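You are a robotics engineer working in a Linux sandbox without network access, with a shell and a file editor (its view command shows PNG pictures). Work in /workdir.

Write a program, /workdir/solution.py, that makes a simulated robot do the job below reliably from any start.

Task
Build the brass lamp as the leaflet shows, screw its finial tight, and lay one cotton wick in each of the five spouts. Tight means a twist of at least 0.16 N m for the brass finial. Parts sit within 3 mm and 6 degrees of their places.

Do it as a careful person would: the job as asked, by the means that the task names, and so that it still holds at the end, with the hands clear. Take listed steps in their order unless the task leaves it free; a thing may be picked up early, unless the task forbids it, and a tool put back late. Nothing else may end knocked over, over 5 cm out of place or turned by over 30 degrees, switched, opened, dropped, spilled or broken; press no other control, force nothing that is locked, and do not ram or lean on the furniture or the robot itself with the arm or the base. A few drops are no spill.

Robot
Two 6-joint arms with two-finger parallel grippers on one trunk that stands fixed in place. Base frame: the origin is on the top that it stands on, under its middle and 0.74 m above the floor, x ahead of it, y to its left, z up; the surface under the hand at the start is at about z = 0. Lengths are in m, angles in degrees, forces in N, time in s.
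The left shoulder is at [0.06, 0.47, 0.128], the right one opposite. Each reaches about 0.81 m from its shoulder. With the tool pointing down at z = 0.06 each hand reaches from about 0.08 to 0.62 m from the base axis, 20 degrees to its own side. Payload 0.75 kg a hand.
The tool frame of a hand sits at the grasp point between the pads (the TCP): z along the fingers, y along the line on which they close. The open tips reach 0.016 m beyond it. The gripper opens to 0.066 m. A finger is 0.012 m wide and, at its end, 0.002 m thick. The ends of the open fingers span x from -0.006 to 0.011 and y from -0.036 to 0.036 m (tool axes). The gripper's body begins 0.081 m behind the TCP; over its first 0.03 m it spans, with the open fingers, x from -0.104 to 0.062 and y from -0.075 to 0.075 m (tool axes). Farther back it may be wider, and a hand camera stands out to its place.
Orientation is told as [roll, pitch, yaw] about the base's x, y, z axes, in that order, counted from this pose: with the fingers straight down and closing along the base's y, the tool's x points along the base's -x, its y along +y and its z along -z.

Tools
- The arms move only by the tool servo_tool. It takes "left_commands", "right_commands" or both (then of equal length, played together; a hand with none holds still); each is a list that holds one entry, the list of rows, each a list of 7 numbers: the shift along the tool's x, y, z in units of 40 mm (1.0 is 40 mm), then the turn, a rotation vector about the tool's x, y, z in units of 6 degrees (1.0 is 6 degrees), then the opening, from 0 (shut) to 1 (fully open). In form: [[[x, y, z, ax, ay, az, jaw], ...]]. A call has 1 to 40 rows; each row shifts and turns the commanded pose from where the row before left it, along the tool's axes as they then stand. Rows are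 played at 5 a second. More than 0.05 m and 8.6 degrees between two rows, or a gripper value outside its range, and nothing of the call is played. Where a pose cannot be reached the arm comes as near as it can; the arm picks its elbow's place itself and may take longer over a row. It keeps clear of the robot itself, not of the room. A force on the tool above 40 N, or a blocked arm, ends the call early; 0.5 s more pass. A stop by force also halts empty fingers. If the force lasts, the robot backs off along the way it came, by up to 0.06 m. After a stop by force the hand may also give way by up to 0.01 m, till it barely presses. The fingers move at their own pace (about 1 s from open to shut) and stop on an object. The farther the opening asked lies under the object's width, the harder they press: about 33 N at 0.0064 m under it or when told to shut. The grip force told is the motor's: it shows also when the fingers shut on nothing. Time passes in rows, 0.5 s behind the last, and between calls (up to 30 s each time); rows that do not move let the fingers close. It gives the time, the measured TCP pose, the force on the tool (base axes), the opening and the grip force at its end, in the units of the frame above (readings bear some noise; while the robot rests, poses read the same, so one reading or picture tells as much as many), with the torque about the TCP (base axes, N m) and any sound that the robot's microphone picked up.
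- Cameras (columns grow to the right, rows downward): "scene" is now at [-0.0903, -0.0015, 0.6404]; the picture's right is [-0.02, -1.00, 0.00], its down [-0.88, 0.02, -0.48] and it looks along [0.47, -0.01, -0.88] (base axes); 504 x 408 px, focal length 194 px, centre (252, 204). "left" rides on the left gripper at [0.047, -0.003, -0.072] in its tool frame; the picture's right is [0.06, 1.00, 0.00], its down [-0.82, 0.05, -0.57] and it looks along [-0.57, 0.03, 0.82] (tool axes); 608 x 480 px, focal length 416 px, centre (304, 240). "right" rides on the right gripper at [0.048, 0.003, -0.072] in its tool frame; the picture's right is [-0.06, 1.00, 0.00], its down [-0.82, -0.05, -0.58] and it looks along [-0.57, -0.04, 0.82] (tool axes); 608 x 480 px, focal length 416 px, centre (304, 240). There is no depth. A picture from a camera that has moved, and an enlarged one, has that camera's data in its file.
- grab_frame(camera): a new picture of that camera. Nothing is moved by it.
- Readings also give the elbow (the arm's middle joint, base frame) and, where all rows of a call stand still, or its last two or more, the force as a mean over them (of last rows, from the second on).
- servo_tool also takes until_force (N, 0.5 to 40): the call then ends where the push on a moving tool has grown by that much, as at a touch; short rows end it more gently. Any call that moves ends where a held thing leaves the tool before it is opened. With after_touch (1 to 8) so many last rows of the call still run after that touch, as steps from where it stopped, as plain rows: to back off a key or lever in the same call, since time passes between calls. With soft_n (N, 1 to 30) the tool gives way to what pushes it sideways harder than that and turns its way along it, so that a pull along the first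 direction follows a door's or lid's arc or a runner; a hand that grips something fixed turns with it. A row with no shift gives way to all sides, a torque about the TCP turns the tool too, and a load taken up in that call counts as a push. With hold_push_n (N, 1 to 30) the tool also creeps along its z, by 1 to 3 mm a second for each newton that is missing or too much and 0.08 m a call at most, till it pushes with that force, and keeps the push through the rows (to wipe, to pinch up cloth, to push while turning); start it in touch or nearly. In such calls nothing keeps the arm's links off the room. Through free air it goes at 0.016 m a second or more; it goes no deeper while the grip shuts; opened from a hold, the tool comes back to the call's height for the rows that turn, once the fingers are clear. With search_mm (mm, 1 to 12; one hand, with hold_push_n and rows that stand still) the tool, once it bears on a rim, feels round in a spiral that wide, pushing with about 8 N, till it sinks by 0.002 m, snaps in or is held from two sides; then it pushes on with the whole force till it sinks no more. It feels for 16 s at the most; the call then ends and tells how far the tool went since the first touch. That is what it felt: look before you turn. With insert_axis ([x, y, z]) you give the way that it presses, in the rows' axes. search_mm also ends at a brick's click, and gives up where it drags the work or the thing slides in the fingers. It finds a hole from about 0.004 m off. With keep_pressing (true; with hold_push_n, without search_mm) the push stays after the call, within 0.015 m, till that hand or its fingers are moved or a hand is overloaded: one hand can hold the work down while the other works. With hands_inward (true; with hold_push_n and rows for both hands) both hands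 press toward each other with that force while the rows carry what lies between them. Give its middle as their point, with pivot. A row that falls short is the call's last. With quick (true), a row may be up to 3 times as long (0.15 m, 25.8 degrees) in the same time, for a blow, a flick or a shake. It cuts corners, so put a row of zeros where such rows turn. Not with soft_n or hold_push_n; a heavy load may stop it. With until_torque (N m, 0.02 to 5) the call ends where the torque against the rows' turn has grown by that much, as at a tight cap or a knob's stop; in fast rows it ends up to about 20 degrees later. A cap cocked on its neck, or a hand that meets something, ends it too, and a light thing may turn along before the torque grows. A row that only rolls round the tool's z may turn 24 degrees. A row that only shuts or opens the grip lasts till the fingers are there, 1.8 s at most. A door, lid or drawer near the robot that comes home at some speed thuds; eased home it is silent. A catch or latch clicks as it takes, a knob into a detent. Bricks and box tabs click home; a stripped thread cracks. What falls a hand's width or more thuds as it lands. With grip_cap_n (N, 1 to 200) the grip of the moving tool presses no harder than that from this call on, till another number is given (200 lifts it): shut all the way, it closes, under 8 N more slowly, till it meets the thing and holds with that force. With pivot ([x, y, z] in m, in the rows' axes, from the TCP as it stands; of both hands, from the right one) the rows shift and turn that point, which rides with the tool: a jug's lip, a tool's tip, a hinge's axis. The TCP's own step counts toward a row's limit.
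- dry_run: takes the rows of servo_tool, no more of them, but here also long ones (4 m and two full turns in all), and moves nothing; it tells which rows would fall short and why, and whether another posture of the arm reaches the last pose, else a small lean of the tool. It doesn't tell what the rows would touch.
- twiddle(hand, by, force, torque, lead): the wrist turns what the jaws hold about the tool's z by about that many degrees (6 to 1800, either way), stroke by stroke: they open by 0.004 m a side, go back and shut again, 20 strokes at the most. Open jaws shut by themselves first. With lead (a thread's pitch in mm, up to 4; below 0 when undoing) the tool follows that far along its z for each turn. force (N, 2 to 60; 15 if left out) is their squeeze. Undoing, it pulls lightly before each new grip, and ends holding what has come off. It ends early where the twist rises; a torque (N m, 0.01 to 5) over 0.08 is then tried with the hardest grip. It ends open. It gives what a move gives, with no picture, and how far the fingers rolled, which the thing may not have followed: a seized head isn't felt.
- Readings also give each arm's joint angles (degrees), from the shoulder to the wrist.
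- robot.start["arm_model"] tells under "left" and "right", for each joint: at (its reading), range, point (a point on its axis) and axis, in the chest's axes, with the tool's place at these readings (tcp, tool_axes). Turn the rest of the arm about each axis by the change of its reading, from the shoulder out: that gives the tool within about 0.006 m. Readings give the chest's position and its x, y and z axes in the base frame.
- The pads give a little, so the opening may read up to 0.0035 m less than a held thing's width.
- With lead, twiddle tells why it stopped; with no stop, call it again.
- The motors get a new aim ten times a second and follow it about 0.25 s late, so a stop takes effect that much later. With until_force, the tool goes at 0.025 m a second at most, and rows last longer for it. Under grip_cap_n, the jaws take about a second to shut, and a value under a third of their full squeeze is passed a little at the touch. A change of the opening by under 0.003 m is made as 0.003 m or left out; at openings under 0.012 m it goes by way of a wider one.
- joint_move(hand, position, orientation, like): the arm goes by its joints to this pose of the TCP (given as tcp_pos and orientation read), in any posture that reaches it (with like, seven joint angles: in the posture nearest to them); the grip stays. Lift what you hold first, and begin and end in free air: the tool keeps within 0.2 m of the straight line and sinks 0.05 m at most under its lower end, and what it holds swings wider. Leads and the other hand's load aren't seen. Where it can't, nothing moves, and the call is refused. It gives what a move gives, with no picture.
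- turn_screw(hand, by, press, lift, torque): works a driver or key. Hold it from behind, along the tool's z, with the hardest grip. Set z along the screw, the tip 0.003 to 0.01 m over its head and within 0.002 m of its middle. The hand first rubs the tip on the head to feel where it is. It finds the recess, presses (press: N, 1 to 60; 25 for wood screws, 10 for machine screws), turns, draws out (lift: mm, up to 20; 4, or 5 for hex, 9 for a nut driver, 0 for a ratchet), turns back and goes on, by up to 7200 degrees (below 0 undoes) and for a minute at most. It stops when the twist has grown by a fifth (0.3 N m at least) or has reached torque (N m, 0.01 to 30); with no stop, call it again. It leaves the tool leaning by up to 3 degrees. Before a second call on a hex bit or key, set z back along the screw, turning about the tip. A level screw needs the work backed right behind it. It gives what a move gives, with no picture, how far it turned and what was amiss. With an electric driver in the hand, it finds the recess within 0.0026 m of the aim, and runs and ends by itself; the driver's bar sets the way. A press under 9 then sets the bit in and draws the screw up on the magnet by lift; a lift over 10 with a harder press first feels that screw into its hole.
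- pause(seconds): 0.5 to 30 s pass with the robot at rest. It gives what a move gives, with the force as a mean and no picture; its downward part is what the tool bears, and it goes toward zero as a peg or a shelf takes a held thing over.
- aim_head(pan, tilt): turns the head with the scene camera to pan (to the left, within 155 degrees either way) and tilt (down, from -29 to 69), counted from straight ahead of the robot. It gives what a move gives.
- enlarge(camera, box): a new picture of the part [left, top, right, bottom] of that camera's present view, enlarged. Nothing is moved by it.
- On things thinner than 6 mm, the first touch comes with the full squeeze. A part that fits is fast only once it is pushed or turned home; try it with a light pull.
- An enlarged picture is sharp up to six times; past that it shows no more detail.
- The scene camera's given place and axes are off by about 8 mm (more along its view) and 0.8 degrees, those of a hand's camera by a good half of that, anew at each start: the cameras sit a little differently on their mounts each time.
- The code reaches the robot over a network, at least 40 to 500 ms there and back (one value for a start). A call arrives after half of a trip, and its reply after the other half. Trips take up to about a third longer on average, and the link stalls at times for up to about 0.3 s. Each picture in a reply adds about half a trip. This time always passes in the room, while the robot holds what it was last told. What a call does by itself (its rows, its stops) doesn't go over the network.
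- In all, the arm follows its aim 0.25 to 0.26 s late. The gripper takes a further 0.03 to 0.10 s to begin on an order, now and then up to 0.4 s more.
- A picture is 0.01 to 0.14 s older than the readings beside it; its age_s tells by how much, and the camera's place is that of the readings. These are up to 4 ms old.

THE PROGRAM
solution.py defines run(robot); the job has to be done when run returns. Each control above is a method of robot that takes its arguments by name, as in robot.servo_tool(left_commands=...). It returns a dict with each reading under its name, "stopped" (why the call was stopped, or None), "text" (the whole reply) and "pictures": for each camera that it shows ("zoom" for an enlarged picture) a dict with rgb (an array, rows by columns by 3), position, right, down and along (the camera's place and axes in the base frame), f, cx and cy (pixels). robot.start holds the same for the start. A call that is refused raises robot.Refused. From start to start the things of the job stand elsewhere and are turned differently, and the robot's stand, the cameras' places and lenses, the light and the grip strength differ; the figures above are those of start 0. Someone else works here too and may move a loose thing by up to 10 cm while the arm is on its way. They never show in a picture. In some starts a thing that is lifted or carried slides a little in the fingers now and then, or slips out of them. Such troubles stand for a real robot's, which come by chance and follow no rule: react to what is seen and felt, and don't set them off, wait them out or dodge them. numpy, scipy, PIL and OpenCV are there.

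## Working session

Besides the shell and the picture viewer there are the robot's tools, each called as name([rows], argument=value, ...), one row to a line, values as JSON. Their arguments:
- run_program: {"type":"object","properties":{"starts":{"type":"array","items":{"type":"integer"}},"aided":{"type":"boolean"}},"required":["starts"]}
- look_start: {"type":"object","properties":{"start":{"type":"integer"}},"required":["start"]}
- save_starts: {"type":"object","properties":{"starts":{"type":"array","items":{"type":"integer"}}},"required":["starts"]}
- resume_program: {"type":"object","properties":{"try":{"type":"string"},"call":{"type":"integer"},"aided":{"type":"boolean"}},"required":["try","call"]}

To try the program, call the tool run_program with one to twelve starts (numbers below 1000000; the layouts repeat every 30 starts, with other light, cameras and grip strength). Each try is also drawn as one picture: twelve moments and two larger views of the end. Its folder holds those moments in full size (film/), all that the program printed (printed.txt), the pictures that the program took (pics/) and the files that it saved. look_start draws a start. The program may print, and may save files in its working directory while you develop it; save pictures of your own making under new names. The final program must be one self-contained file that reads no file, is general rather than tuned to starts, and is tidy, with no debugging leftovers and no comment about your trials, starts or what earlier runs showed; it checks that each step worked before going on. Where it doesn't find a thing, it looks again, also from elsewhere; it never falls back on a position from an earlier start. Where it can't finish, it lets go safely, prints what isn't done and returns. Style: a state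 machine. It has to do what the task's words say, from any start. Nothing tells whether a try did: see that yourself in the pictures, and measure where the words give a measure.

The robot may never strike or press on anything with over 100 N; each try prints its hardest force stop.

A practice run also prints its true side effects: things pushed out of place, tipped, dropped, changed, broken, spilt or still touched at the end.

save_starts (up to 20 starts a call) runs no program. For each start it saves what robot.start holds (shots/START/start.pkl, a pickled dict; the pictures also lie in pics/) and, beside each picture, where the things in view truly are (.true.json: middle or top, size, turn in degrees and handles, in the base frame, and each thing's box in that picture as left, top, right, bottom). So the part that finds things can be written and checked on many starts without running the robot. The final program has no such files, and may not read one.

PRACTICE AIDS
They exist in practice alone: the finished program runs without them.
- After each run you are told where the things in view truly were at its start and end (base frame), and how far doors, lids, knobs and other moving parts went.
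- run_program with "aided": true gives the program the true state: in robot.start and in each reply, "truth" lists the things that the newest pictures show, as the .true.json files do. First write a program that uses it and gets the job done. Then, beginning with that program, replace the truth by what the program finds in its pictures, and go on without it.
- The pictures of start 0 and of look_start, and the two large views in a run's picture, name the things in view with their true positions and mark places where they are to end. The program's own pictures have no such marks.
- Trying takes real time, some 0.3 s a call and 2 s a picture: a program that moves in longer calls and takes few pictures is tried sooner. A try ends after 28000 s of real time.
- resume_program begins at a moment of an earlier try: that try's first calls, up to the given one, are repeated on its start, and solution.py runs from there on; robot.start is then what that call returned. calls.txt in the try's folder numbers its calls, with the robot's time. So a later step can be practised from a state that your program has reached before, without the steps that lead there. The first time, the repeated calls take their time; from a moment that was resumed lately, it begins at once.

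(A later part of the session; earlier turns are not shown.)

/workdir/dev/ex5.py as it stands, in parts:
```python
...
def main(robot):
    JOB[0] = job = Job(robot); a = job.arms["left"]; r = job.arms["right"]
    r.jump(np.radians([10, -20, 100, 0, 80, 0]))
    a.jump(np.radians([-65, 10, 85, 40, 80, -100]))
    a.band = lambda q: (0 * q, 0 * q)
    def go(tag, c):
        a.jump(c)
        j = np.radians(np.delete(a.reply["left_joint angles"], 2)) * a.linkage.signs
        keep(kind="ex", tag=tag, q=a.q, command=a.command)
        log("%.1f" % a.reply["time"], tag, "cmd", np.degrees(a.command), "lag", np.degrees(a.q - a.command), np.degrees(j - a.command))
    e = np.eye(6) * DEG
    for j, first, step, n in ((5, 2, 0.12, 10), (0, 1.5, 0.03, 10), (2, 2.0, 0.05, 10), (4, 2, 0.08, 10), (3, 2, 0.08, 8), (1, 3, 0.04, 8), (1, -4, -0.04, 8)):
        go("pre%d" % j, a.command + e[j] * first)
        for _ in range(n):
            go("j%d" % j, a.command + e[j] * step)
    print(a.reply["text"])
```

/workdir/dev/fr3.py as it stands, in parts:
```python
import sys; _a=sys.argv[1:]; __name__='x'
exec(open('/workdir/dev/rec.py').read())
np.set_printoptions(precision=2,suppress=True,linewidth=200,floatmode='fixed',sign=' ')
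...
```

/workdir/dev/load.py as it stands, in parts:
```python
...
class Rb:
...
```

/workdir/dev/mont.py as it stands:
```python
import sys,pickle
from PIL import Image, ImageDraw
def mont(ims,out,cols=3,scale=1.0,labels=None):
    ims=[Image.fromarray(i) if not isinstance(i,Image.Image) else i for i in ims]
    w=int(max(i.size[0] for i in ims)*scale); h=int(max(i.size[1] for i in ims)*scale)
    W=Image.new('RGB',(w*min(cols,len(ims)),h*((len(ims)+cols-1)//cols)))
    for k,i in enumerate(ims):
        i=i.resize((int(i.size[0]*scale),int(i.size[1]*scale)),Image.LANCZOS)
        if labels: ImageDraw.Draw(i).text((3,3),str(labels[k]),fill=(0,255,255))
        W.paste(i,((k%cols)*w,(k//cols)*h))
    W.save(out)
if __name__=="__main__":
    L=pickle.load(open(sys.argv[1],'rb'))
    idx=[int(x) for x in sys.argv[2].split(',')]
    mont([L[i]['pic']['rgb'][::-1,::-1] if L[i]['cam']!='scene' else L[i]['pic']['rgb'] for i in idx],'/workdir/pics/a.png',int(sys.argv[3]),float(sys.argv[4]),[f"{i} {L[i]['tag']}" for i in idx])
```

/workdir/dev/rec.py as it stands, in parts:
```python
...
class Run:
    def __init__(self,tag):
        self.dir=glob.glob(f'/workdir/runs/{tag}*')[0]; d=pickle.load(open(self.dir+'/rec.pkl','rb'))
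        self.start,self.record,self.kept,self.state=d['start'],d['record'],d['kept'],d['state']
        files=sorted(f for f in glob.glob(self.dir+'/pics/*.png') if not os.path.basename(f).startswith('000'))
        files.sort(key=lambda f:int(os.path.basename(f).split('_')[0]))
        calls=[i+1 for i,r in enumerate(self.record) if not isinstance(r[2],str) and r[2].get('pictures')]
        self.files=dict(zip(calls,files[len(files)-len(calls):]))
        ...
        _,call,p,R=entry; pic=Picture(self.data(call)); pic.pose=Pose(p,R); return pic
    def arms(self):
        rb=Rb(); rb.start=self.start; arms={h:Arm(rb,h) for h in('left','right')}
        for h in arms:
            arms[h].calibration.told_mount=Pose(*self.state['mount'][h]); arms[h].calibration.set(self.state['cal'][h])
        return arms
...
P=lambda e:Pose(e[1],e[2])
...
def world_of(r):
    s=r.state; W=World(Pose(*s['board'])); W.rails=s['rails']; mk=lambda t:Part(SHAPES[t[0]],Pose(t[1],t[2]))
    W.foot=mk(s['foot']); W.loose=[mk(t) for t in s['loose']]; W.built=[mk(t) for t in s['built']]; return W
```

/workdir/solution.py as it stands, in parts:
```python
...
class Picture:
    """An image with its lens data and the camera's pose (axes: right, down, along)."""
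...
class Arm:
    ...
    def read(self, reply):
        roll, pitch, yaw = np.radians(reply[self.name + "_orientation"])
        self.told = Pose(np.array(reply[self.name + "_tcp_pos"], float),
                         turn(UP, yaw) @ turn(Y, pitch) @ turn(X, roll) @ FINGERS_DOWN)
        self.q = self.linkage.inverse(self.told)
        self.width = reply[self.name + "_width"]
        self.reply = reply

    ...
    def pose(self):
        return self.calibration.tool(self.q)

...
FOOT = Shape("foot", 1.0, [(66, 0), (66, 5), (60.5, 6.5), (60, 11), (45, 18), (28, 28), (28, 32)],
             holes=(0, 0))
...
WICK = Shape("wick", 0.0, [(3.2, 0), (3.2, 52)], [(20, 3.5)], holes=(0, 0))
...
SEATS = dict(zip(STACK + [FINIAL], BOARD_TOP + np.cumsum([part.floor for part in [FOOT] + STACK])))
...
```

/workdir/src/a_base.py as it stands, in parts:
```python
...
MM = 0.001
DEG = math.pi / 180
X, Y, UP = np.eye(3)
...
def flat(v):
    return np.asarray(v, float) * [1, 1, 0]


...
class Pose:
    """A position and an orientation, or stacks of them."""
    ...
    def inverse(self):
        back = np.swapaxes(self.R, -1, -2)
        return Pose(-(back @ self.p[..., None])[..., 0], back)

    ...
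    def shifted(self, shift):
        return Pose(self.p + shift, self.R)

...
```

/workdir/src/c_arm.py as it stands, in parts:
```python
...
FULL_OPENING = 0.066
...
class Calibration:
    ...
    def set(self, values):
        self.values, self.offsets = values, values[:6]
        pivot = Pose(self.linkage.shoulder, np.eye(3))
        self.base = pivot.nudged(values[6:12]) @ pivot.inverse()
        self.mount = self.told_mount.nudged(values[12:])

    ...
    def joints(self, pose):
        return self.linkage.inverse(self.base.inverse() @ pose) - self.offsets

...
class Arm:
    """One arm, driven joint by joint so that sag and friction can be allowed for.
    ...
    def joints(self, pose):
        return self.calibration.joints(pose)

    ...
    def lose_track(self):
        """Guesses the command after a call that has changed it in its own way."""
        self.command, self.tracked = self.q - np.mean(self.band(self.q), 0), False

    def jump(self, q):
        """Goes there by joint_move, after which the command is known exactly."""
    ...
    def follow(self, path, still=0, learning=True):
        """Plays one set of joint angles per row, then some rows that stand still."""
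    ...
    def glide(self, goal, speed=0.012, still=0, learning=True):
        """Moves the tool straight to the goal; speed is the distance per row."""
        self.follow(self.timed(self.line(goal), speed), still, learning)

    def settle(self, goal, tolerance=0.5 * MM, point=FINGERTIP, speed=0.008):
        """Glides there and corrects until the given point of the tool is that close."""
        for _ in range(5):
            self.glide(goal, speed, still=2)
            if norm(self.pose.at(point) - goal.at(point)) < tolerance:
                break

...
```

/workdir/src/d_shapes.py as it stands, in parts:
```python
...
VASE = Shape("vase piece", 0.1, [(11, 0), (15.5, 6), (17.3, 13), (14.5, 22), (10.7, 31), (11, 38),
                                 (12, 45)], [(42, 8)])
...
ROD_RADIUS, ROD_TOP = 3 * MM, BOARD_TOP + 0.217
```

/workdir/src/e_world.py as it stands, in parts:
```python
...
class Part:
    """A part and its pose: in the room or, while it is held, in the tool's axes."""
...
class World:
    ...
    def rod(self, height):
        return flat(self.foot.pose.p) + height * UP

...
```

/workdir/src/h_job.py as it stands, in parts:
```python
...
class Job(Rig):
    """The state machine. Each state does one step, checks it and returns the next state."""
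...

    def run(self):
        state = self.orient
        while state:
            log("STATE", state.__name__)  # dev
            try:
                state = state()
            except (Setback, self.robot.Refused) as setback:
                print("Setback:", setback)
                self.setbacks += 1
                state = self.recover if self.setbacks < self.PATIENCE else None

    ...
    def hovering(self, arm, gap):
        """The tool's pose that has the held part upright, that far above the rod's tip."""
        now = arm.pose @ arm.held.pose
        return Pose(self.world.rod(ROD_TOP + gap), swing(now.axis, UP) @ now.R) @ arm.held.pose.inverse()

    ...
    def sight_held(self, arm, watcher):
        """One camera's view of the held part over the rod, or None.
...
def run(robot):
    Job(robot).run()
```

```bash
cd /workdir; cat dev/load.py; cat dev/ex5.py; sed -n 160,172p runs/010_start4/calls.txt | cut -c1-200; head -5 runs/010_start4/calls.txt | cut -c1-200
cat > dev/hooks.py <<'EOF'


import pickle, time, traceback, types, zlib, base64
KEPT, CLOCK, SNAPS = [], [None], []
np.set_printoptions(precision=2, suppress=True, linewidth=220)
def log(*args):
    print("[%3d %5.0f]" % (CLOCK[0].calls, CLOCK[0].time) if CLOCK[0] else "", *[("%.2f" % a if isinstance(a, (float, np.floating)) else a) for a in args])
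def _plain(v):
    if isinstance(v, Pose): return ("Pose", v.p, v.R)
    if isinstance(v, Picture): return ("Picture", v.call, v.pose.p, v.pose.R)
    return v
def keep(**entry):
    KEPT.append({k: _plain(v) for k, v in entry.items()} | {"call": CLOCK[0].calls if CLOCK[0] else 0})
def freeze(v, memo):
    if isinstance(v, Shape): return ("@shape", v.name)
    if isinstance(v, types.MethodType): return ("@method", v.__name__)
    if type(v).__name__ in ("Recorder", "Rb"): return ("@robot",)
    if globals().get(type(v).__name__) is type(v) and hasattr(v, "__dict__"):
        if id(v) in memo: return ("@ref", id(v))
        memo[id(v)] = v
        return ("@obj", id(v), type(v).__name__, {k: freeze(x, memo) for k, x in v.__dict__.items() if k != "rgb"})
    if isinstance(v, dict): return ("@dict", [(freeze(k, memo), freeze(x, memo)) for k, x in v.items() if not (isinstance(k, str) and k in ("pictures", "truth"))])
    if isinstance(v, (list, tuple, set)): return ("@" + type(v).__name__, [freeze(x, memo) for x in v])
    return v
def thaw(v, robot, memo):
    if not isinstance(v, tuple): return v
    if v[0] == "@shape": return next(s for s in [FOOT, WICK, *SEATS] if s.name == v[1])
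    if v[0] == "@method": return getattr(next(iter(memo.values())), v[1], None)
    if v[0] == "@robot": return robot
    if v[0] == "@ref": return memo[v[1]]
    if v[0] == "@obj":
        memo[v[1]] = o = object.__new__(globals()[v[2]])
        for k, x in v[3].items(): o.__dict__[k] = thaw(x, robot, memo)
        return o
    if v[0] == "@dict": return {thaw(k, robot, memo): thaw(x, robot, memo) for k, x in v[1]}
    return dict(list=list, tuple=tuple, set=set)[v[0][1:]](thaw(x, robot, memo) for x in v[1])
def snap(job, label):
    log("STATE", label)
    if CLOCK[0]: SNAPS.append((CLOCK[0].calls, label, zlib.compress(pickle.dumps(freeze(job, {})))))
_init = Picture.__init__
def _picture(self, data):
    _init(self, data); self.call = CLOCK[0].calls if CLOCK[0] else 0
Picture.__init__ = _picture
RESUME = None
class Recorder:
    def __init__(self, robot):
        self.robot, self.start, self.Refused, self.calls, self.time, self.record = robot, robot.start, robot.Refused, 0, 0, []
        if RESUME: self.calls = RESUME[0]; self.record = [("replayed", {}, "replayed")] * RESUME[0]
    def __getattr__(self, name):
        def call(**args):
            self.calls += 1
            try: reply = getattr(self.robot, name)(**args)
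            except self.Refused as e:
                self.record.append((name, args, "refused: " + str(e))); raise
            self.time = reply.get("time", self.time)
            slim = dict(reply); slim["pictures"] = {c: {k: v for k, v in p.items() if k != "rgb"} for c, p in reply.get("pictures", {}).items()}
            self.record.append((name, args, slim))
            if "heard" in reply.get("text", "") or reply.get("stopped"): log("   TEXT", name, [l for l in reply["text"].split("\n") if "heard" in l or "stopped" in l])
            return reply
        return call
def run(robot):
    CLOCK[0] = rec = Recorder(robot)
    try:
        JOB[0] = thaw(pickle.loads(zlib.decompress(base64.b64decode(RESUME[2]))), rec, {}) if RESUME else Job(rec)
        main(JOB[0])
    except Exception:
        print(traceback.format_exc())
    finally:
        snap(JOB[0], "end")
        pickle.dump(dict(start=None if RESUME else robot.start, record=rec.record, kept=KEPT, snaps=SNAPS), open("rec.pkl", "wb"))
JOB = [None]
def main(job):
    job.run(getattr(job, RESUME[1])) if RESUME else job.run(job.orient)
EOF
cat > dev/build.py <<'EOF'
"""build.py [final] [extra.py ...] [RUN@CALL[@state]]"""
import glob,sys,pickle,base64
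s=''.join(open(f).read() for f in sorted(glob.glob('/workdir/src/*.py')))
if 'final' in sys.argv:
    s=''.join(l for l in s.splitlines(True) if not l.rstrip().endswith('# dev'))
else:
    s+=open('/workdir/dev/hooks.py').read()
    for extra in sys.argv[1:]:
        if '@' in extra:
            tag,call,*state=extra.split('@'); d=glob.glob(f'/workdir/runs/{tag}*')[0]
            snaps=pickle.load(open(d+'/rec.pkl','rb'))['snaps']
            c,label,data=[x for x in snaps if x[0]==int(call)][-1]
            label=state[0] if state else label
            s+=f'\nRESUME = {(c,label,base64.b64encode(data).decode())!r}\n'; print('resume',d,c,label)
        else: s+='\n'+open(extra).read()
compile(s,'solution.py','exec'); open('/workdir/solution.py','w').write(s); print(len(s.splitlines()),'lines')
EOF
python - <<'EOF'
import re
p='/workdir/src/h_job.py'; s=open(p).read()
s=s.replace('''    def run(self):
        state = self.orient
        while state:
            log("STATE", state.__name__)  # dev''','''    def run(self, state):
        while state:
            snap(self, state.__name__)  # dev''')
s=s.replace('''    Job(robot).run()''','''    job = Job(robot)
    job.run(job.orient)''')
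open(p,'w').write(s)
EOF
```

```text
import pickle,sys,glob,os,time,json
_s=''.join(open(f).read() for f in sorted(glob.glob('/workdir/src/*.py')))+open('/workdir/dev/hooks.py').read()
open('/tmp/all_%d.py'%os.getuid(),'w').write(_s); exec(compile(_s,'/tmp/all_%d.py'%os.getuid(),'exec'))
class Rb:
    class Refused(Exception): pass
def start(n):
    rb=Rb(); rb.start=pickle.load(open(f'/workdir/shots/{n}/start.pkl','rb')); return rb
def truth(n):
    return json.load(open(glob.glob(f'/workdir/shots/{n}/pics/*scene*.true.json')[0]))
SHAPES={s.name:s for s in STACK+[FOOT,FINIAL,WICK]}
def STATE_OF(job): return dict(cal={n: a.calibration.values for n, a in job.arms.items()}, mount={n: (a.calibration.told_mount.p, a.calibration.told_mount.R) for n, a in job.arms.items()})
def main(robot):
    JOB[0] = job = Job(robot); a = job.arms["left"]; r = job.arms["right"]
    r.jump(np.radians([10, -20, 100, 0, 80, 0]))
    a.jump(np.radians([-65, 10, 85, 40, 80, -100]))
    a.band = lambda q: (0 * q, 0 * q)
    def go(tag, c):
        a.jump(c)
        j = np.radians(np.delete(a.reply["left_joint angles"], 2)) * a.linkage.signs
        keep(kind="ex", tag=tag, q=a.q, command=a.command)
        log("%.1f" % a.reply["time"], tag, "cmd", np.degrees(a.command), "lag", np.degrees(a.q - a.command), np.degrees(j - a.command))
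    e = np.eye(6) * DEG
    for j, first, step, n in ((5, 2, 0.12, 10), (0, 1.5, 0.03, 10), (2, 2.0, 0.05, 10), (4, 2, 0.08, 10), (3, 2, 0.08, 8), (1, 3, 0.04, 8), (1, -4, -0.04, 8)):
        go("pre%d" % j, a.command + e[j] * first)
        for _ in range(n):
            go("j%d" % j, a.command + e[j] * step)
    print(a.reply["text"])
160 271.2 s enlarge
161 271.4 s enlarge
162 274.2 s servo_tool
163 274.4 s enlarge
164 277.1 s servo_tool
165 277.2 s enlarge
166 279.6 s servo_tool
167 279.8 s enlarge
168 281.0 s pause
1 0.2 s grab_frame
2 1.3 s joint_move
3 3.2 s servo_tool
4 4.5 s joint_move
5 7.6 s servo_tool
```

```bash
cd /workdir; python - <<'EOF'
p='/workdir/dev/rec.py'; s=open(p).read()
s=s.replace("self.start,self.record,self.kept,self.state=d['start'],d['record'],d['kept'],d['state']","self.start,self.record,self.kept,self.state,self.snaps=d['start'],d['record'],d['kept'],d.get('state'),d.get('snaps')")
s=s.replace("    def arms(self):","    def job(self,call=1e9):\n        return thaw(pickle.loads(zlib.decompress([x for x in self.snaps if x[0]<=call][-1][2])),Rb(),{})\n    def arms(self):")
open(p,'w').write(s)
EOF
cat > /tmp/mk.py <<'EOF'
__name__='x'
exec(open('/workdir/dev/rec.py').read())
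r=Run('010_start4'); rb=Rb(); rb.start=r.start; job=Job(rb); job.world=world_of(r); job.head=Pose(*r.state['head']); job.room=0.02
for h,a in job.arms.items():
    a.calibration.told_mount=Pose(*r.state['mount'][h]); a.calibration.set(r.state['cal'][h]); a.calibrated=True
    m=[k for k in r.kept if k.get('kind')=='move' and k['arm']==h and k['call']<=165][-1]
    a.read(r.record[163][2]); a.command=m['command']; a.learnt=m['learnt']; a.tracked=True
a=job.arms['left']; a.jaw=0.0; job.arms['right'].jaw=FULL_OPENING
s=[k for k in r.kept if k.get('kind')=='sight' and k['call']==167][0]
b=Arm(rb,'left'); b.calibration=a.calibration; b.read(r.record[165][2])
a.held=Part(VASE,b.pose.inverse()@P(s['pose']))
print((a.pose@a.held.pose).p-job.world.rod(ROD_TOP))
d=pickle.load(open(r.dir+'/rec.pkl','rb')); d['snaps']=[(165,'thread',zlib.compress(pickle.dumps(freeze(job,{}))))]; pickle.dump(d,open(r.dir+'/rec.pkl','wb'))
EOF
python /tmp/mk.py
cat > dev/ex6.py <<'EOF'
def main(job):
    arm = job.arms["left"]; watcher = job.arms["right"]
    where = lambda: ((arm.pose @ arm.held.pose).p - job.world.rod(ROD_TOP)) / MM
    for off, push, wide in (((1.5, 0), 2, 4), ((0, -2.2), 2, 4), ((-2, 1.5), 4, 5), ((0, 2), 1, 3)):
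        goal = job.hovering(arm, 2 * MM).shifted(np.array([*off, 0]) * MM)
        arm.settle(goal, 0.7 * MM, arm.held.pose.p)
        log("start", off, where(), arm.reply["left_contact_force"])
        job.sight_held(arm, watcher)
        reply = job.robot.servo_tool(left_commands=[[[0.0] * 7] * 2], hold_push_n=push, search_mm=wide, insert_axis=(-UP @ arm.told.R).tolist())
        print(reply["text"])
        arm.read(reply); arm.lose_track()
        log("after", where(), arm.reply["left_contact_force"], arm.width / MM)
        job.sight_held(arm, watcher)
        job.sight_held(arm, arm)
        up = arm.pose.shifted((8 - where()[2]) * MM * UP)
        arm.glide(up, 0.006, still=1, learning=False)
        log("lifted", where(), arm.reply["left_contact_force"])
        if where()[2] < 2:
            arm.glide(arm.pose.shifted((8 - where()[2]) * MM * UP), 0.006, still=1, learning=False)
            log("lifted", where(), arm.reply["left_contact_force"])
        arm.jump(arm.q)
        log("jumped", where())
EOF
python dev/build.py dev/ex6.py 010_start4@165
```

```text
[-0. -0.  0.]
resume /workdir/runs/010_start4 165 thread
1899 lines
```

resume_program(try="010_start4", call=165)

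```text
start 4: the program ran to its end; ended at 369 s after 38 calls; force stops 0; side effects: nv vase piece is still touched; picture: runs/013_start4/film.png
truly, at the start (base frame, m): brass lamp foot middle [0.277, 0.078, 0.12], turned 90.0 degrees; brass bell piece middle [0.337, 0.303, 0.028], turned 90.0 degrees; brass large collar middle [0.128, 0.204, 0.018], turned 45.0 degrees; brass vase piece middle [0.373, 0.208, 0.035], turned 90.0 degrees; brass small collar middle [0.235, 0.3, 0.018], turned 161.0 degrees; brass stem bead middle [0.164, 0.352, 0.022], turned -172.0 degrees; brass flared piece middle [0.252, 0.216, 0.025], turned 90.0 degrees; brass top sleeve middle [0.097, 0.038, 0.009], turned -165.0 degrees; brass oil dish middle [0.305, -0.106, 0.025], turned -80.0 degrees; cotton wick middle [0.167, -0.027, 0.023], turned 0.0 degrees; brass finial middle [0.095, 0.153, 0.015], turned 75.0 degrees; brass lamp leaflet middle [0.516, 0.166, 0.133], turned -87.0 degrees; red work board middle [0.252, 0.078, 0.01], turned -90.0 degrees; orange t-shirt middle [0.53, -0.351, 0.036], its own corners (two of the hem, then the upper outer ends) [[0.609, -0.347, 0.005], [0.537, -0.355, 0.005], [0.481, -0.253, 0.005], [0.585, -0.428, 0.005]], the middle of its top edge [0.446, -0.328, 0.009], 20% lying open; laundry tub middle [0.533, -0.342, 0.035], turned -90.0 degrees
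truly, at the end (base frame, m): brass lamp foot middle [0.277, 0.078, 0.12], turned 90.0 degrees; brass bell piece middle [0.277, 0.078, 0.06], turned 53.0 degrees; brass large collar middle [0.277, 0.078, 0.082], turned 32.0 degrees; brass vase piece middle [0.264, 0.071, 0.266], turned 81.0 degrees; brass small collar middle [0.235, 0.3, 0.018], turned 161.0 degrees; brass stem bead middle [0.164, 0.352, 0.022], turned -172.0 degrees; brass flared piece middle [0.252, 0.216, 0.025], turned 90.0 degrees; brass top sleeve middle [0.097, 0.038, 0.009], turned -165.0 degrees; brass oil dish middle [0.305, -0.106, 0.025], turned -80.0 degrees; cotton wick middle [0.167, -0.027, 0.023], turned 0.0 degrees; brass finial middle [0.095, 0.151, 0.015], turned 101.0 degrees; red work board middle [0.252, 0.078, 0.01], turned -90.0 degrees; brass lamp leaflet middle [0.516, 0.166, 0.133], turned -87.0 degrees
0, -80.0]
the left tool went since the first touch: [-0.006, -0.0075, -0.0725]
chest position: [-0.0, -0.0001, 0.128]
chest axes: [[1.0, 0.0, 0.0], [0.0, 1.0, 0.0], [0.0, 0.0, 1.0]]
head pan, tilt: [2.1, 59.4]
[189   346] after [ -6.7   -5.19 -76.39] [-1.2, 2.9, -2.0] 19.90
[190   346]   sight right sup 0.13 n 62 rod 0.00 0.000 miss -11.91 lean -1.1 moved [-2.39 -2.52  3.21] [ 0.78  0.63 -0.  ]
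[191   346]   sight left sup 0.26 n 77 rod 0.00 0.000 miss 2.12 lean 5.0 moved [-7.52 -3.1   4.83] [ 0.4  -0.92  0.  ]
[192   350] lifted [-3.89 -5.77 -1.07] [-1.4, 10.2, -6.8]
[193   352] lifted [-3.11 -6.78 -0.48] [-2.3, 9.9, -7.7]
[194   352] jumped [-3.   -6.97  0.13]
[197   357] start (0, 2) [-0.22  1.45  2.  ] [-2.1, 7.7, -5.2]
[198   357]   sight right sup 0.09 n 74 rod -0.20 0.212 miss -4.26 lean 6.8 moved [-4.21 -3.05  0.51] [ 0.78  0.63 -0.  ]
[199   365]    TEXT servo_tool ['stopped in row 2 (left hand): it sank and bears again, or is held from two sides; the commanded pose is now the measured one']
time: 365.4
left_tcp_pos: [0.2785, 0.0825, 0.2618]
left_orientation: [3.1, -35.3, 11.9]
left_contact_force: [1.1, 0.5, -1.9]
left_mean force: [-0.14, -2.17, 1.59]
left_moment: [0.05, -0.03, 0.03]
left_width: 0.019
left_grip_force: 20.1
left_joint angles: [75.6, 15.3, 0.0, 70.4, -35.5, 95.3, 85.4]
left_elbow: [0.0939, 0.3382, 0.4019]
right_tcp_pos: [0.3368, 0.0067, 0.2573]
right_orientation: [3.6, -53.6, 125.5]
right_contact_force: [0.1, -0.2, -0.3]
right_mean force: [0.02, -0.04, -0.07]
right_moment: [0.03, -0.02, -0.02]
right_width: 0.0659
right_grip_force: 0.1
right_joint angles: [42.9, 35.1, 0.0, 47.9, 53.6, 91.8, -80.0]
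right_elbow: [0.2221, -0.3189, 0.3389]
left joints allow a turn about the tool's z of: [260.0, -90.0]
the left tool went since the first touch: [-0.0018, -0.0002, -0.0051]
chest position: [-0.0, -0.0001, 0.128]
chest axes: [[1.0, 0.0, 0.0], [0.0, 1.0, 0.0], [0.0, 0.0, 1.0]]
head pan, tilt: [2.1, 59.4]
stopped in row 2 (left hand): it sank and bears again, or is held from two sides; the commanded pose is now the measured one
[199   365] after [ -0.85  -1.57 -16.45] [1.1, 0.5, -1.9] 19.00
[200   365]   sight right sup 0.08 n 72 rod -0.20 0.233 miss -0.59 lean -0.6 moved [0.45 0.81 4.59] [ 0.78  0.63 -0.  ]
[201   365]   sight left sup 0.20 n 96 rod 0.00 0.000 miss 0.26 lean 5.0 moved [-12.86  -3.75   6.53] [ 0.36 -0.93  0.  ]
[202   368] lifted [-1.25 -2.18  2.94] [-2.5, 8.8, -7.5]
[203   369] jumped [-0.86 -2.35  3.35]
[203   369] STATE end
```

```bash
cd /workdir; grep -E "^\[|went|^stopped" runs/013_start4/printed.txt | cut -c1-220; python dev/rec.py 013_start4; head -3 runs/013_start4/calls.txt
```

```text
[167   280] start (1.5, 0) [1.05 0.34 2.39] [2.7, -8.7, 1.3]
[168   280]   sight right sup 0.75 n 75 rod -0.30 0.220 miss 0.90 lean 0.3 moved [ 2.08 -3.31 -0.08] [ 0.78  0.62 -0.  ]
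[169   295]    TEXT servo_tool ['stopped in row 2 (left hand): it sank and bears again, or is held from two sides; the commanded pose is now the measured one']
the left tool went since the first touch: [0.0011, 0.0003, -0.0092]
stopped in row 2 (left hand): it sank and bears again, or is held from two sides; the commanded pose is now the measured one
[169   295] after [  1.13   0.71 -63.9 ] [2.4, -0.9, -2.9] 22.30
[170   295]   sight right sup 0.48 n 67 rod 0.00 0.000 miss -0.81 lean 0.6 moved [-1.63 -1.39  0.11] [ 0.78  0.62 -0.  ]
[171   295]   sight left sup 0.55 n 100 rod 0.00 0.000 miss 2.13 lean -1.5 moved [-1.24 -2.99  0.57] [ 0.24 -0.97  0.  ]
[172   299] lifted [0.52 0.31 3.58] [-1.0, 8.9, -6.6]
[173   300] jumped [0.03 0.36 3.37]
[175   303] start (0, -2.2) [ 0.34 -2.56  2.26] [-2.2, 9.1, -7.5]
[176   303]   sight right sup 0.69 n 74 rod -0.40 0.206 miss -2.64 lean -0.3 moved [ 0.54 -3.41  0.42] [ 0.78  0.62 -0.  ]
the left tool went since the first touch: [0.0045, -0.0013, -0.0032]
[177   321] after [ 6.13 -4.27 -4.68] [-0.4, 10.5, 0.3] 21.30
[178   321]   sight right sup 0.22 n 76 rod -0.50 0.219 miss -1.52 lean 3.7 moved [-3.76 -1.94  2.56] [ 0.78  0.62 -0.  ]
[179   321]   sight left sup 0.70 n 100 rod 0.00 0.000 miss 8.21 lean 1.5 moved [-9.92 -4.8   4.88] [ 0.38 -0.93  0.  ]
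[180   324] lifted [  2.23 -11.19  -3.63] [-1.7, 9.7, -7.1]
[181   325] lifted [  0.58 -15.29  -3.45] [-2.7, 10.3, -8.1]
[182   326] jumped [  0.97 -15.1   -3.04]
[187   333] start (-2, 1.5) [-1.62  1.21  1.63] [-1.0, 9.1, -7.0]
[188   333]   sight right sup 0.21 n 74 rod -0.40 0.224 miss -2.66 lean -1.2 moved [-3.08 -0.24  2.68] [ 0.78  0.62 -0.  ]
the left tool went since the first touch: [-0.006, -0.0075, -0.0725]
[189   346] after [ -6.7   -5.19 -76.39] [-1.2, 2.9, -2.0] 19.90
[190   346]   sight right sup 0.13 n 62 rod 0.00 0.000 miss -11.91 lean -1.1 moved [-2.39 -2.52  3.21] [ 0.78  0.63 -0.  ]
[191   346]   sight left sup 0.26 n 77 rod 0.00 0.000 miss 2.12 lean 5.0 moved [-7.52 -3.1   4.83] [ 0.4  -0.92  0.  ]
[192   350] lifted [-3.89 -5.77 -1.07] [-1.4, 10.2, -6.8]
[193   352] lifted [-3.11 -6.78 -0.48] [-2.3, 9.9, -7.7]
[194   352] jumped [-3.   -6.97  0.13]
[197   357] start (0, 2) [-0.22  1.45  2.  ] [-2.1, 7.7, -5.2]
[198   357]   sight right sup 0.09 n 74 rod -0.20 0.212 miss -4.26 lean 6.8 moved [-4.21 -3.05  0.51] [ 0.78  0.63 -0.  ]
[199   365]    TEXT servo_tool ['stopped in row 2 (left hand): it sank and bears again, or is held from two sides; the commanded pose is now the measured one']
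the left tool went since the first touch: [-0.0018, -0.0002, -0.0051]
stopped in row 2 (left hand): it sank and bears again, or is held from two sides; the commanded pose is now the measured one
[199   365] after [ -0.85  -1.57 -16.45] [1.1, 0.5, -1.9] 19.00
[200   365]   sight right sup 0.08 n 72 rod -0.20 0.233 miss -0.59 lean -0.6 moved [0.45 0.81 4.59] [ 0.78  0.63 -0.  ]
[201   365]   sight left sup 0.20 n 96 rod 0.00 0.000 miss 0.26 lean 5.0 moved [-12.86  -3.75   6.53] [ 0.36 -0.93  0.  ]
[202   368] lifted [-1.25 -2.18  2.94] [-2.5, 8.8, -7.5]
[203   369] jumped [-0.86 -2.35  3.35]
[203   369] STATE end
[168, 170, 171, 176, 178, 179, 188, 190, 191, 198, 200, 201]
1 0.2 s grab_frame
2 1.3 s joint_move
3 3.2 s servo_tool
```

View /workdir/runs/013_start4/film.png

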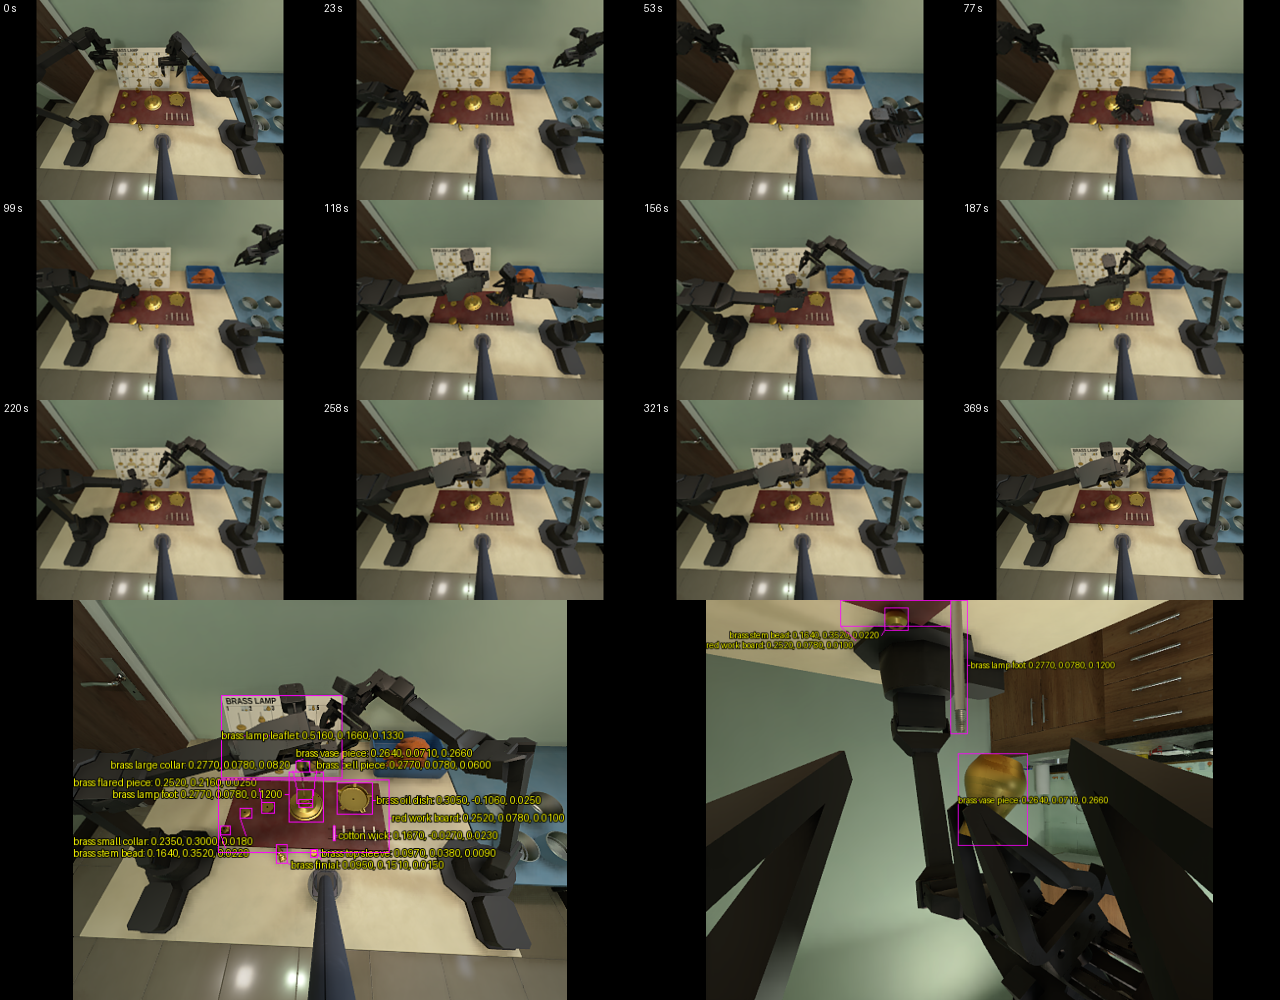

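```bash
cd /workdir; cat > dev/ex7.py <<'EOF'
def main(job):
    arm = job.arms["left"]; watcher = job.arms["right"]
    where = lambda: ((arm.pose @ arm.held.pose).p - job.world.rod(ROD_TOP)) / MM
    def probe(goal, heights, exc):
        q = arm.joints(goal.shifted(np.outer(heights, UP) * MM))
        way = np.where(q[0] > q[-1], 1, -1)
        first = arm.joints(arm.pose.shifted((heights[0] - where()[2]) * MM * UP))
        arm.follow(np.vstack([first, q[0] + exc * DEG * way, q]), still=1, learning=False)
    base = job.hovering(arm, 0)
    for name, heights, exc in (("quick", (5, 2.5, 0, -2.5, -4), 0.3), ("pause", (4, 1, 1, 1, -1.5, -4), 0.3), ("slow", (4, 3, 2, 1, 0, -1, -2, -3, -4), 0.15)):
        aim = np.zeros(3)
        for off in ((2.5, 0), (2.5, 0), (2.5, 0.6), (2.0, 1.2), (1.5, 2.0)):
            off = np.array([*off, 0.0])
            probe(base.shifted((off + aim) * MM), heights, exc)
            err = flat(where() - off)
            log(name, off[:2], "err", err[:2], "raw", (err - aim)[:2], "z %.2f" % where()[2], arm.reply["left_contact_force"], np.degrees(arm.q - arm.command), arm.width / MM)
            aim = aim - err
            job.sight_held(arm, watcher)
    job.sight_held(arm, arm)
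EOF
python dev/build.py dev/ex7.py 010_start4@165
```

```text
resume /workdir/runs/010_start4 165 thread
1896 lines
```

resume_program(try="010_start4", call=165)

```text
start 4: the program ran to its end; ended at 321 s after 31 calls; force stops 0; side effects: nv vase piece is still touched; picture: runs/014_start4/film.png
truly, at the start (base frame, m): brass lamp foot middle [0.277, 0.078, 0.12], turned 90.0 degrees; brass bell piece middle [0.337, 0.303, 0.028], turned 90.0 degrees; brass large collar middle [0.128, 0.204, 0.018], turned 45.0 degrees; brass vase piece middle [0.373, 0.208, 0.035], turned 90.0 degrees; brass small collar middle [0.235, 0.3, 0.018], turned 161.0 degrees; brass stem bead middle [0.164, 0.352, 0.022], turned -172.0 degrees; brass flared piece middle [0.252, 0.216, 0.025], turned 90.0 degrees; brass top sleeve middle [0.097, 0.038, 0.009], turned -165.0 degrees; brass oil dish middle [0.305, -0.106, 0.025], turned -80.0 degrees; cotton wick middle [0.167, -0.027, 0.023], turned 0.0 degrees; brass finial middle [0.095, 0.153, 0.015], turned 75.0 degrees; brass lamp leaflet middle [0.516, 0.166, 0.133], turned -87.0 degrees; red work board middle [0.252, 0.078, 0.01], turned -90.0 degrees; orange t-shirt middle [0.53, -0.351, 0.036], its own corners (two of the hem, then the upper outer ends) [[0.609, -0.347, 0.005], [0.537, -0.355, 0.005], [0.481, -0.253, 0.005], [0.585, -0.428, 0.005]], the middle of its top edge [0.446, -0.328, 0.009], 20% lying open; laundry tub middle [0.533, -0.342, 0.035], turned -90.0 degrees
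truly, at the end (base frame, m): brass lamp foot middle [0.277, 0.078, 0.12], turned 90.0 degrees; brass bell piece middle [0.277, 0.077, 0.06], turned 53.0 degrees; brass large collar middle [0.277, 0.077, 0.082], turned 32.0 degrees; brass vase piece middle [0.277, 0.079, 0.249], turned 70.0 degrees; brass small collar middle [0.235, 0.3, 0.018], turned 161.0 degrees; brass stem bead middle [0.164, 0.352, 0.022], turned -172.0 degrees; brass flared piece middle [0.252, 0.216, 0.025], turned 90.0 degrees; brass top sleeve middle [0.097, 0.038, 0.009], turned -165.0 degrees; brass oil dish middle [0.305, -0.106, 0.025], turned -80.0 degrees; cotton wick middle [0.167, -0.027, 0.023], turned 0.0 degrees; brass finial middle [0.095, 0.151, 0.015], turned 100.0 degrees; red work board middle [0.252, 0.078, 0.01], turned -90.0 degrees; brass lamp leaflet middle [0.516, 0.166, 0.133], turned -87.0 degrees
 rod -0.30 0.224 miss 1.18 lean 1.8 moved [ 0.97 -3.92  0.  ] [ 0.78  0.62 -0.  ]
[178   295] pause [2.5 0. ] err [ 0.34 -0.02] raw [0.98 0.17] z -1.20 [1.3, -9.3, 4.4] [-0.11  2.15 -0.11 -0.04  0.12  0.3 ] 23.00
[179   295]   sight right sup 0.70 n 74 rod -0.40 0.210 miss 0.93 lean 1.7 moved [ 0.9  -3.79  0.02] [ 0.78  0.63 -0.  ]
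[180   298] pause [2.5 0.6] err [-0.3   0.67] raw [0.67 0.83] z -3.44 [1.7, -9.8, 1.8] [-0.09  2.17  0.23 -0.11  0.05  0.19] 23.00
[181   298]   sight right sup 0.74 n 74 rod -0.40 0.224 miss 0.81 lean 2.2 moved [ 0.57 -4.06  0.11] [ 0.78  0.63 -0.  ]
[182   301] pause [2.  1.2] err [ 0.18 -0.16] raw [0.85 0.68] z -3.13 [2.3, -8.6, 1.6] [-0.13  2.21  0.17 -0.    0.07  0.34] 23.00
[183   301]   sight right sup 0.71 n 73 rod -0.20 0.228 miss 0.46 lean 2.3 moved [ 0.47 -3.93  0.03] [ 0.78  0.63 -0.  ]
[184   303] pause [1.5 2. ] err [-0.35 -1.24] raw [ 0.5  -0.56] z -3.85 [2.4, -9.3, 1.4] [-0.01  2.43 -0.19 -0.42  0.14  0.26] 23.00
[185   303]   sight right sup 0.71 n 74 rod -0.30 0.222 miss -0.35 lean 2.3 moved [ 0.58 -3.96 -0.03] [ 0.78  0.63 -0.  ]
[186   307] slow [2.5 0. ] err [ 0.44 -0.03] raw [ 0.44 -0.03] z -1.28 [1.2, -9.9, 3.9] [-0.18  2.07  0.03 -0.05  0.    0.37] 23.00
[187   307]   sight right sup 0.70 n 74 rod -0.30 0.218 miss 0.49 lean 2.2 moved [ 0.47 -3.91 -0.01] [ 0.78  0.63 -0.  ]
[188   310] slow [2.5 0. ] err [-0.22 -0.48] raw [ 0.22 -0.5 ] z -1.21 [2.1, -10.4, 4.2] [-0.13  2.23 -0.3  -0.25  0.23  0.11] 23.00
[189   310]   sight right sup 0.70 n 74 rod -0.40 0.210 miss -0.23 lean 2.5 moved [ 0.45 -3.93  0.01] [ 0.78  0.63 -0.  ]
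[190   313] slow [2.5 0.6] err [0.07 0.33] raw [ 0.29 -0.18] z -1.81 [1.3, -9.5, 2.8] [-0.12  2.19 -0.14 -0.23  0.13  0.45] 23.00
[191   313]   sight right sup 0.69 n 75 rod -0.40 0.216 miss 0.63 lean 2.2 moved [ 0.18 -3.97 -0.13] [ 0.78  0.63 -0.  ]
[192   317] slow [2.  1.2] err [-0.08  0.93] raw [0.21 0.75] z -3.76 [2.8, -10.7, 2.3] [-0.06  2.32  0.   -0.28  0.29  0.17] 22.80
[193   317]   sight right sup 0.74 n 74 rod -0.40 0.222 miss 0.90 lean 2.3 moved [ 0.4  -4.22 -0.08] [ 0.78  0.63 -0.  ]
[194   320] slow [1.5 2. ] err [-0.35  0.47] raw [-0.14  1.21] z -4.18 [2.4, -9.9, 1.6] [-0.18  2.2   0.31 -0.09  0.24 -0.28] 22.80
[195   320]   sight right sup 0.72 n 74 rod -0.40 0.230 miss 0.73 lean 2.1 moved [ 0.38 -3.84 -0.07] [ 0.78  0.63 -0.  ]
[196   320]   sight left sup 0.71 n 113 rod 0.00 0.000 miss 1.43 lean -1.3 moved [-1.75 -3.83  0.24] [ 0.23 -0.97  0.  ]
[196   320] STATE end
```

```bash
cd /workdir; grep -E "^\[" runs/014_start4/printed.txt | cut -c1-200; python dev/rec.py 014_start4 167,169,171,175,185,195 3 0.8
```

```text
[166   280] quick [2.5 0. ] err [ 0.06 -0.82] raw [ 0.06 -0.82] z -1.11 [2.2, -10.6, 4.8] [-0.22  2.45 -0.59 -0.11  0.52  0.07] 23.00
[167   280]   sight right sup 0.73 n 74 rod -0.40 0.218 miss 1.35 lean 0.3 moved [ 2.08 -3.51 -0.06] [ 0.78  0.62 -0.  ]
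[168   282] quick [2.5 0. ] err [-0.38  0.55] raw [-0.32 -0.26] z -1.22 [1.8, -11.5, 3.9] [-0.1   2.31 -0.5  -0.42  0.48  0.27] 23.00
[169   282]   sight right sup 0.76 n 73 rod -0.60 0.223 miss 1.88 lean 0.6 moved [ 2.09 -3.79 -0.06] [ 0.78  0.62 -0.  ]
[170   285] quick [2.5 0.6] err [0.87 0.08] raw [ 0.55 -0.18] z -1.10 [1.8, -9.9, 3.9] [-0.13  2.21 -0.26 -0.13  0.22  0.33] 23.00
[171   285]   sight right sup 0.74 n 73 rod -0.50 0.221 miss 2.63 lean 0.3 moved [ 1.84 -3.8  -0.13] [ 0.78  0.62 -0.  ]
[172   287] quick [2.  1.2] err [-0.52  0.02] raw [ 0.02 -0.16] z -3.84 [2.5, -9.5, 2.1] [-0.21  2.33  0.08 -0.1   0.1   0.24] 23.00
[173   287]   sight right sup 0.75 n 73 rod -0.60 0.235 miss 1.16 lean 0.9 moved [ 1.26 -3.77 -0.26] [ 0.78  0.62 -0.  ]
[174   290] quick [1.5 2. ] err [ 0.5  -0.48] raw [ 0.52 -0.64] z -2.75 [1.7, -9.9, 2.3] [-0.18  2.69 -0.65 -0.06  0.65  0.24] 23.00
[175   290]   sight right sup 0.76 n 74 rod -0.60 0.231 miss 1.26 lean 1.7 moved [ 0.74 -3.89 -0.28] [ 0.78  0.62 -0.  ]
[176   292] pause [2.5 0. ] err [0.64 0.19] raw [0.64 0.19] z -1.20 [2.1, -9.6, 3.7] [-0.16  2.17 -0.14 -0.03  0.21  0.19] 23.00
[177   292]   sight right sup 0.73 n 74 rod -0.30 0.224 miss 1.18 lean 1.8 moved [ 0.97 -3.92  0.  ] [ 0.78  0.62 -0.  ]
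[178   295] pause [2.5 0. ] err [ 0.34 -0.02] raw [0.98 0.17] z -1.20 [1.3, -9.3, 4.4] [-0.11  2.15 -0.11 -0.04  0.12  0.3 ] 23.00
[179   295]   sight right sup 0.70 n 74 rod -0.40 0.210 miss 0.93 lean 1.7 moved [ 0.9  -3.79  0.02] [ 0.78  0.63 -0.  ]
[180   298] pause [2.5 0.6] err [-0.3   0.67] raw [0.67 0.83] z -3.44 [1.7, -9.8, 1.8] [-0.09  2.17  0.23 -0.11  0.05  0.19] 23.00
[181   298]   sight right sup 0.74 n 74 rod -0.40 0.224 miss 0.81 lean 2.2 moved [ 0.57 -4.06  0.11] [ 0.78  0.63 -0.  ]
[182   301] pause [2.  1.2] err [ 0.18 -0.16] raw [0.85 0.68] z -3.13 [2.3, -8.6, 1.6] [-0.13  2.21  0.17 -0.    0.07  0.34] 23.00
[183   301]   sight right sup 0.71 n 73 rod -0.20 0.228 miss 0.46 lean 2.3 moved [ 0.47 -3.93  0.03] [ 0.78  0.63 -0.  ]
[184   303] pause [1.5 2. ] err [-0.35 -1.24] raw [ 0.5  -0.56] z -3.85 [2.4, -9.3, 1.4] [-0.01  2.43 -0.19 -0.42  0.14  0.26] 23.00
[185   303]   sight right sup 0.71 n 74 rod -0.30 0.222 miss -0.35 lean 2.3 moved [ 0.58 -3.96 -0.03] [ 0.78  0.63 -0.  ]
[186   307] slow [2.5 0. ] err [ 0.44 -0.03] raw [ 0.44 -0.03] z -1.28 [1.2, -9.9, 3.9] [-0.18  2.07  0.03 -0.05  0.    0.37] 23.00
[187   307]   sight right sup 0.70 n 74 rod -0.30 0.218 miss 0.49 lean 2.2 moved [ 0.47 -3.91 -0.01] [ 0.78  0.63 -0.  ]
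[188   310] slow [2.5 0. ] err [-0.22 -0.48] raw [ 0.22 -0.5 ] z -1.21 [2.1, -10.4, 4.2] [-0.13  2.23 -0.3  -0.25  0.23  0.11] 23.00
[189   310]   sight right sup 0.70 n 74 rod -0.40 0.210 miss -0.23 lean 2.5 moved [ 0.45 -3.93  0.01] [ 0.78  0.63 -0.  ]
[190   313] slow [2.5 0.6] err [0.07 0.33] raw [ 0.29 -0.18] z -1.81 [1.3, -9.5, 2.8] [-0.12  2.19 -0.14 -0.23  0.13  0.45] 23.00
[191   313]   sight right sup 0.69 n 75 rod -0.40 0.216 miss 0.63 lean 2.2 moved [ 0.18 -3.97 -0.13] [ 0.78  0.63 -0.  ]
[192   317] slow [2.  1.2] err [-0.08  0.93] raw [0.21 0.75] z -3.76 [2.8, -10.7, 2.3] [-0.06  2.32  0.   -0.28  0.29  0.17] 22.80
[193   317]   sight right sup 0.74 n 74 rod -0.40 0.222 miss 0.90 lean 2.3 moved [ 0.4  -4.22 -0.08] [ 0.78  0.63 -0.  ]
[194   320] slow [1.5 2. ] err [-0.35  0.47] raw [-0.14  1.21] z -4.18 [2.4, -9.9, 1.6] [-0.18  2.2   0.31 -0.09  0.24 -0.28] 22.80
[195   320]   sight right sup 0.72 n 74 rod -0.40 0.230 miss 0.73 lean 2.1 moved [ 0.38 -3.84 -0.07] [ 0.78  0.63 -0.  ]
[196   320]   sight left sup 0.71 n 113 rod 0.00 0.000 miss 1.43 lean -1.3 moved [-1.75 -3.83  0.24] [ 0.23 -0.97  0.  ]
[196   320] STATE end
```

View /workdir/pics/a.png

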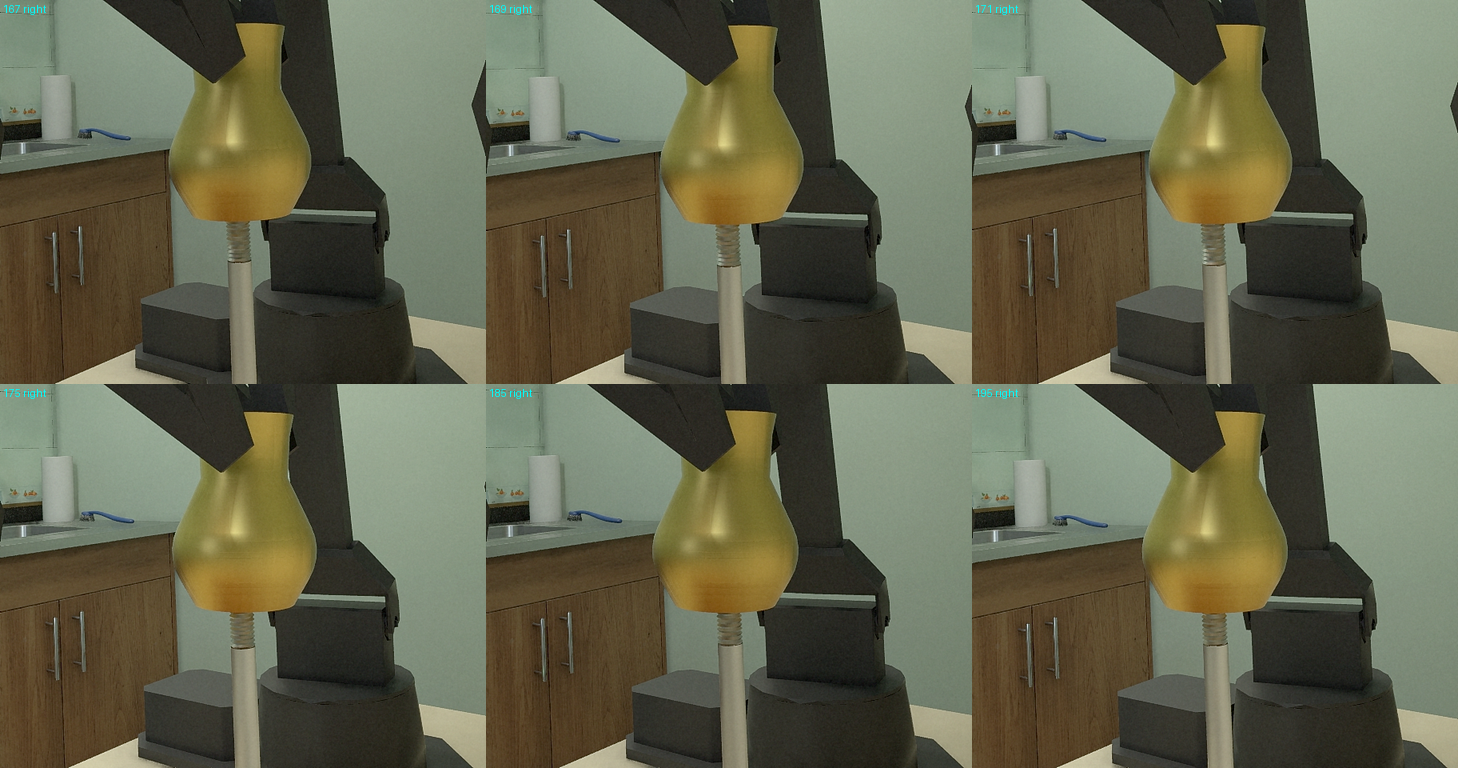

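```bash
cd /workdir; python dev/rec.py 010_start4; python dev/rec.py 010_start4 9,27,29,31,33,35 3 1.0; ls pics | head -50
```

```text
[1, 6, 7, 8, 9, 11, 13, 15, 17, 19, 21, 23, 26, 28, 30, 32, 34, 36, 38, 41, 47, 52, 53, 55, 57, 63, 64, 66, 72, 73, 75, 77, 86, 88, 94, 98, 99, 105, 106, 108, 116, 118, 123, 127, 128, 130, 132, 138, 139, 141, 143, 149, 150, 152, 154, 160, 161, 163, 165, 167]
a.png
b.pngTraceback (most recent call last):
  File "/workdir/dev/rec.py", line 39, in <module>
    if len(sys.argv)>2: r.show([int(c) for c in sys.argv[2].split(',')],int(sys.argv[3]) if len(sys.argv)>3 else 3,float(sys.argv[4]) if len(sys.argv)>4 else 1)
                        ~~~~~~^^^^^^^^^^^^^^^^^^^^^^^^^^^^^^^^^^^^^^^^^^^^^^^^^^^^^^^^^^^^^^^^^^^^^^^^^^^^^^^^^^^^^^^^^^^^^^^^^^^^^^^^^^^^^^^^^^^^^^^^^^^^^^^^^^
  File "/workdir/dev/rec.py", line 27, in show
    a=self.record[c-1][1]; rgb=self.data(c)['rgb']
                               ~~~~~~~~~^^^
  File "/workdir/dev/rec.py", line 14, in data
    p=dict(list(self.record[call-1][2]['pictures'].values())[0]); p['rgb']=np.array(Image.open(self.files[call]).convert('RGB')); return p
           ~~~~~~~~~~~~~~~~~~~~~~~~~~~~~~~~~~~~~~~~~~~~~~~~~^^^
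IndexError: list index out of range
```

```bash
cd /workdir; python dev/rec.py 010_start4 9,26,28,30,32,34 3 1.0
```

```text
(no output)
```

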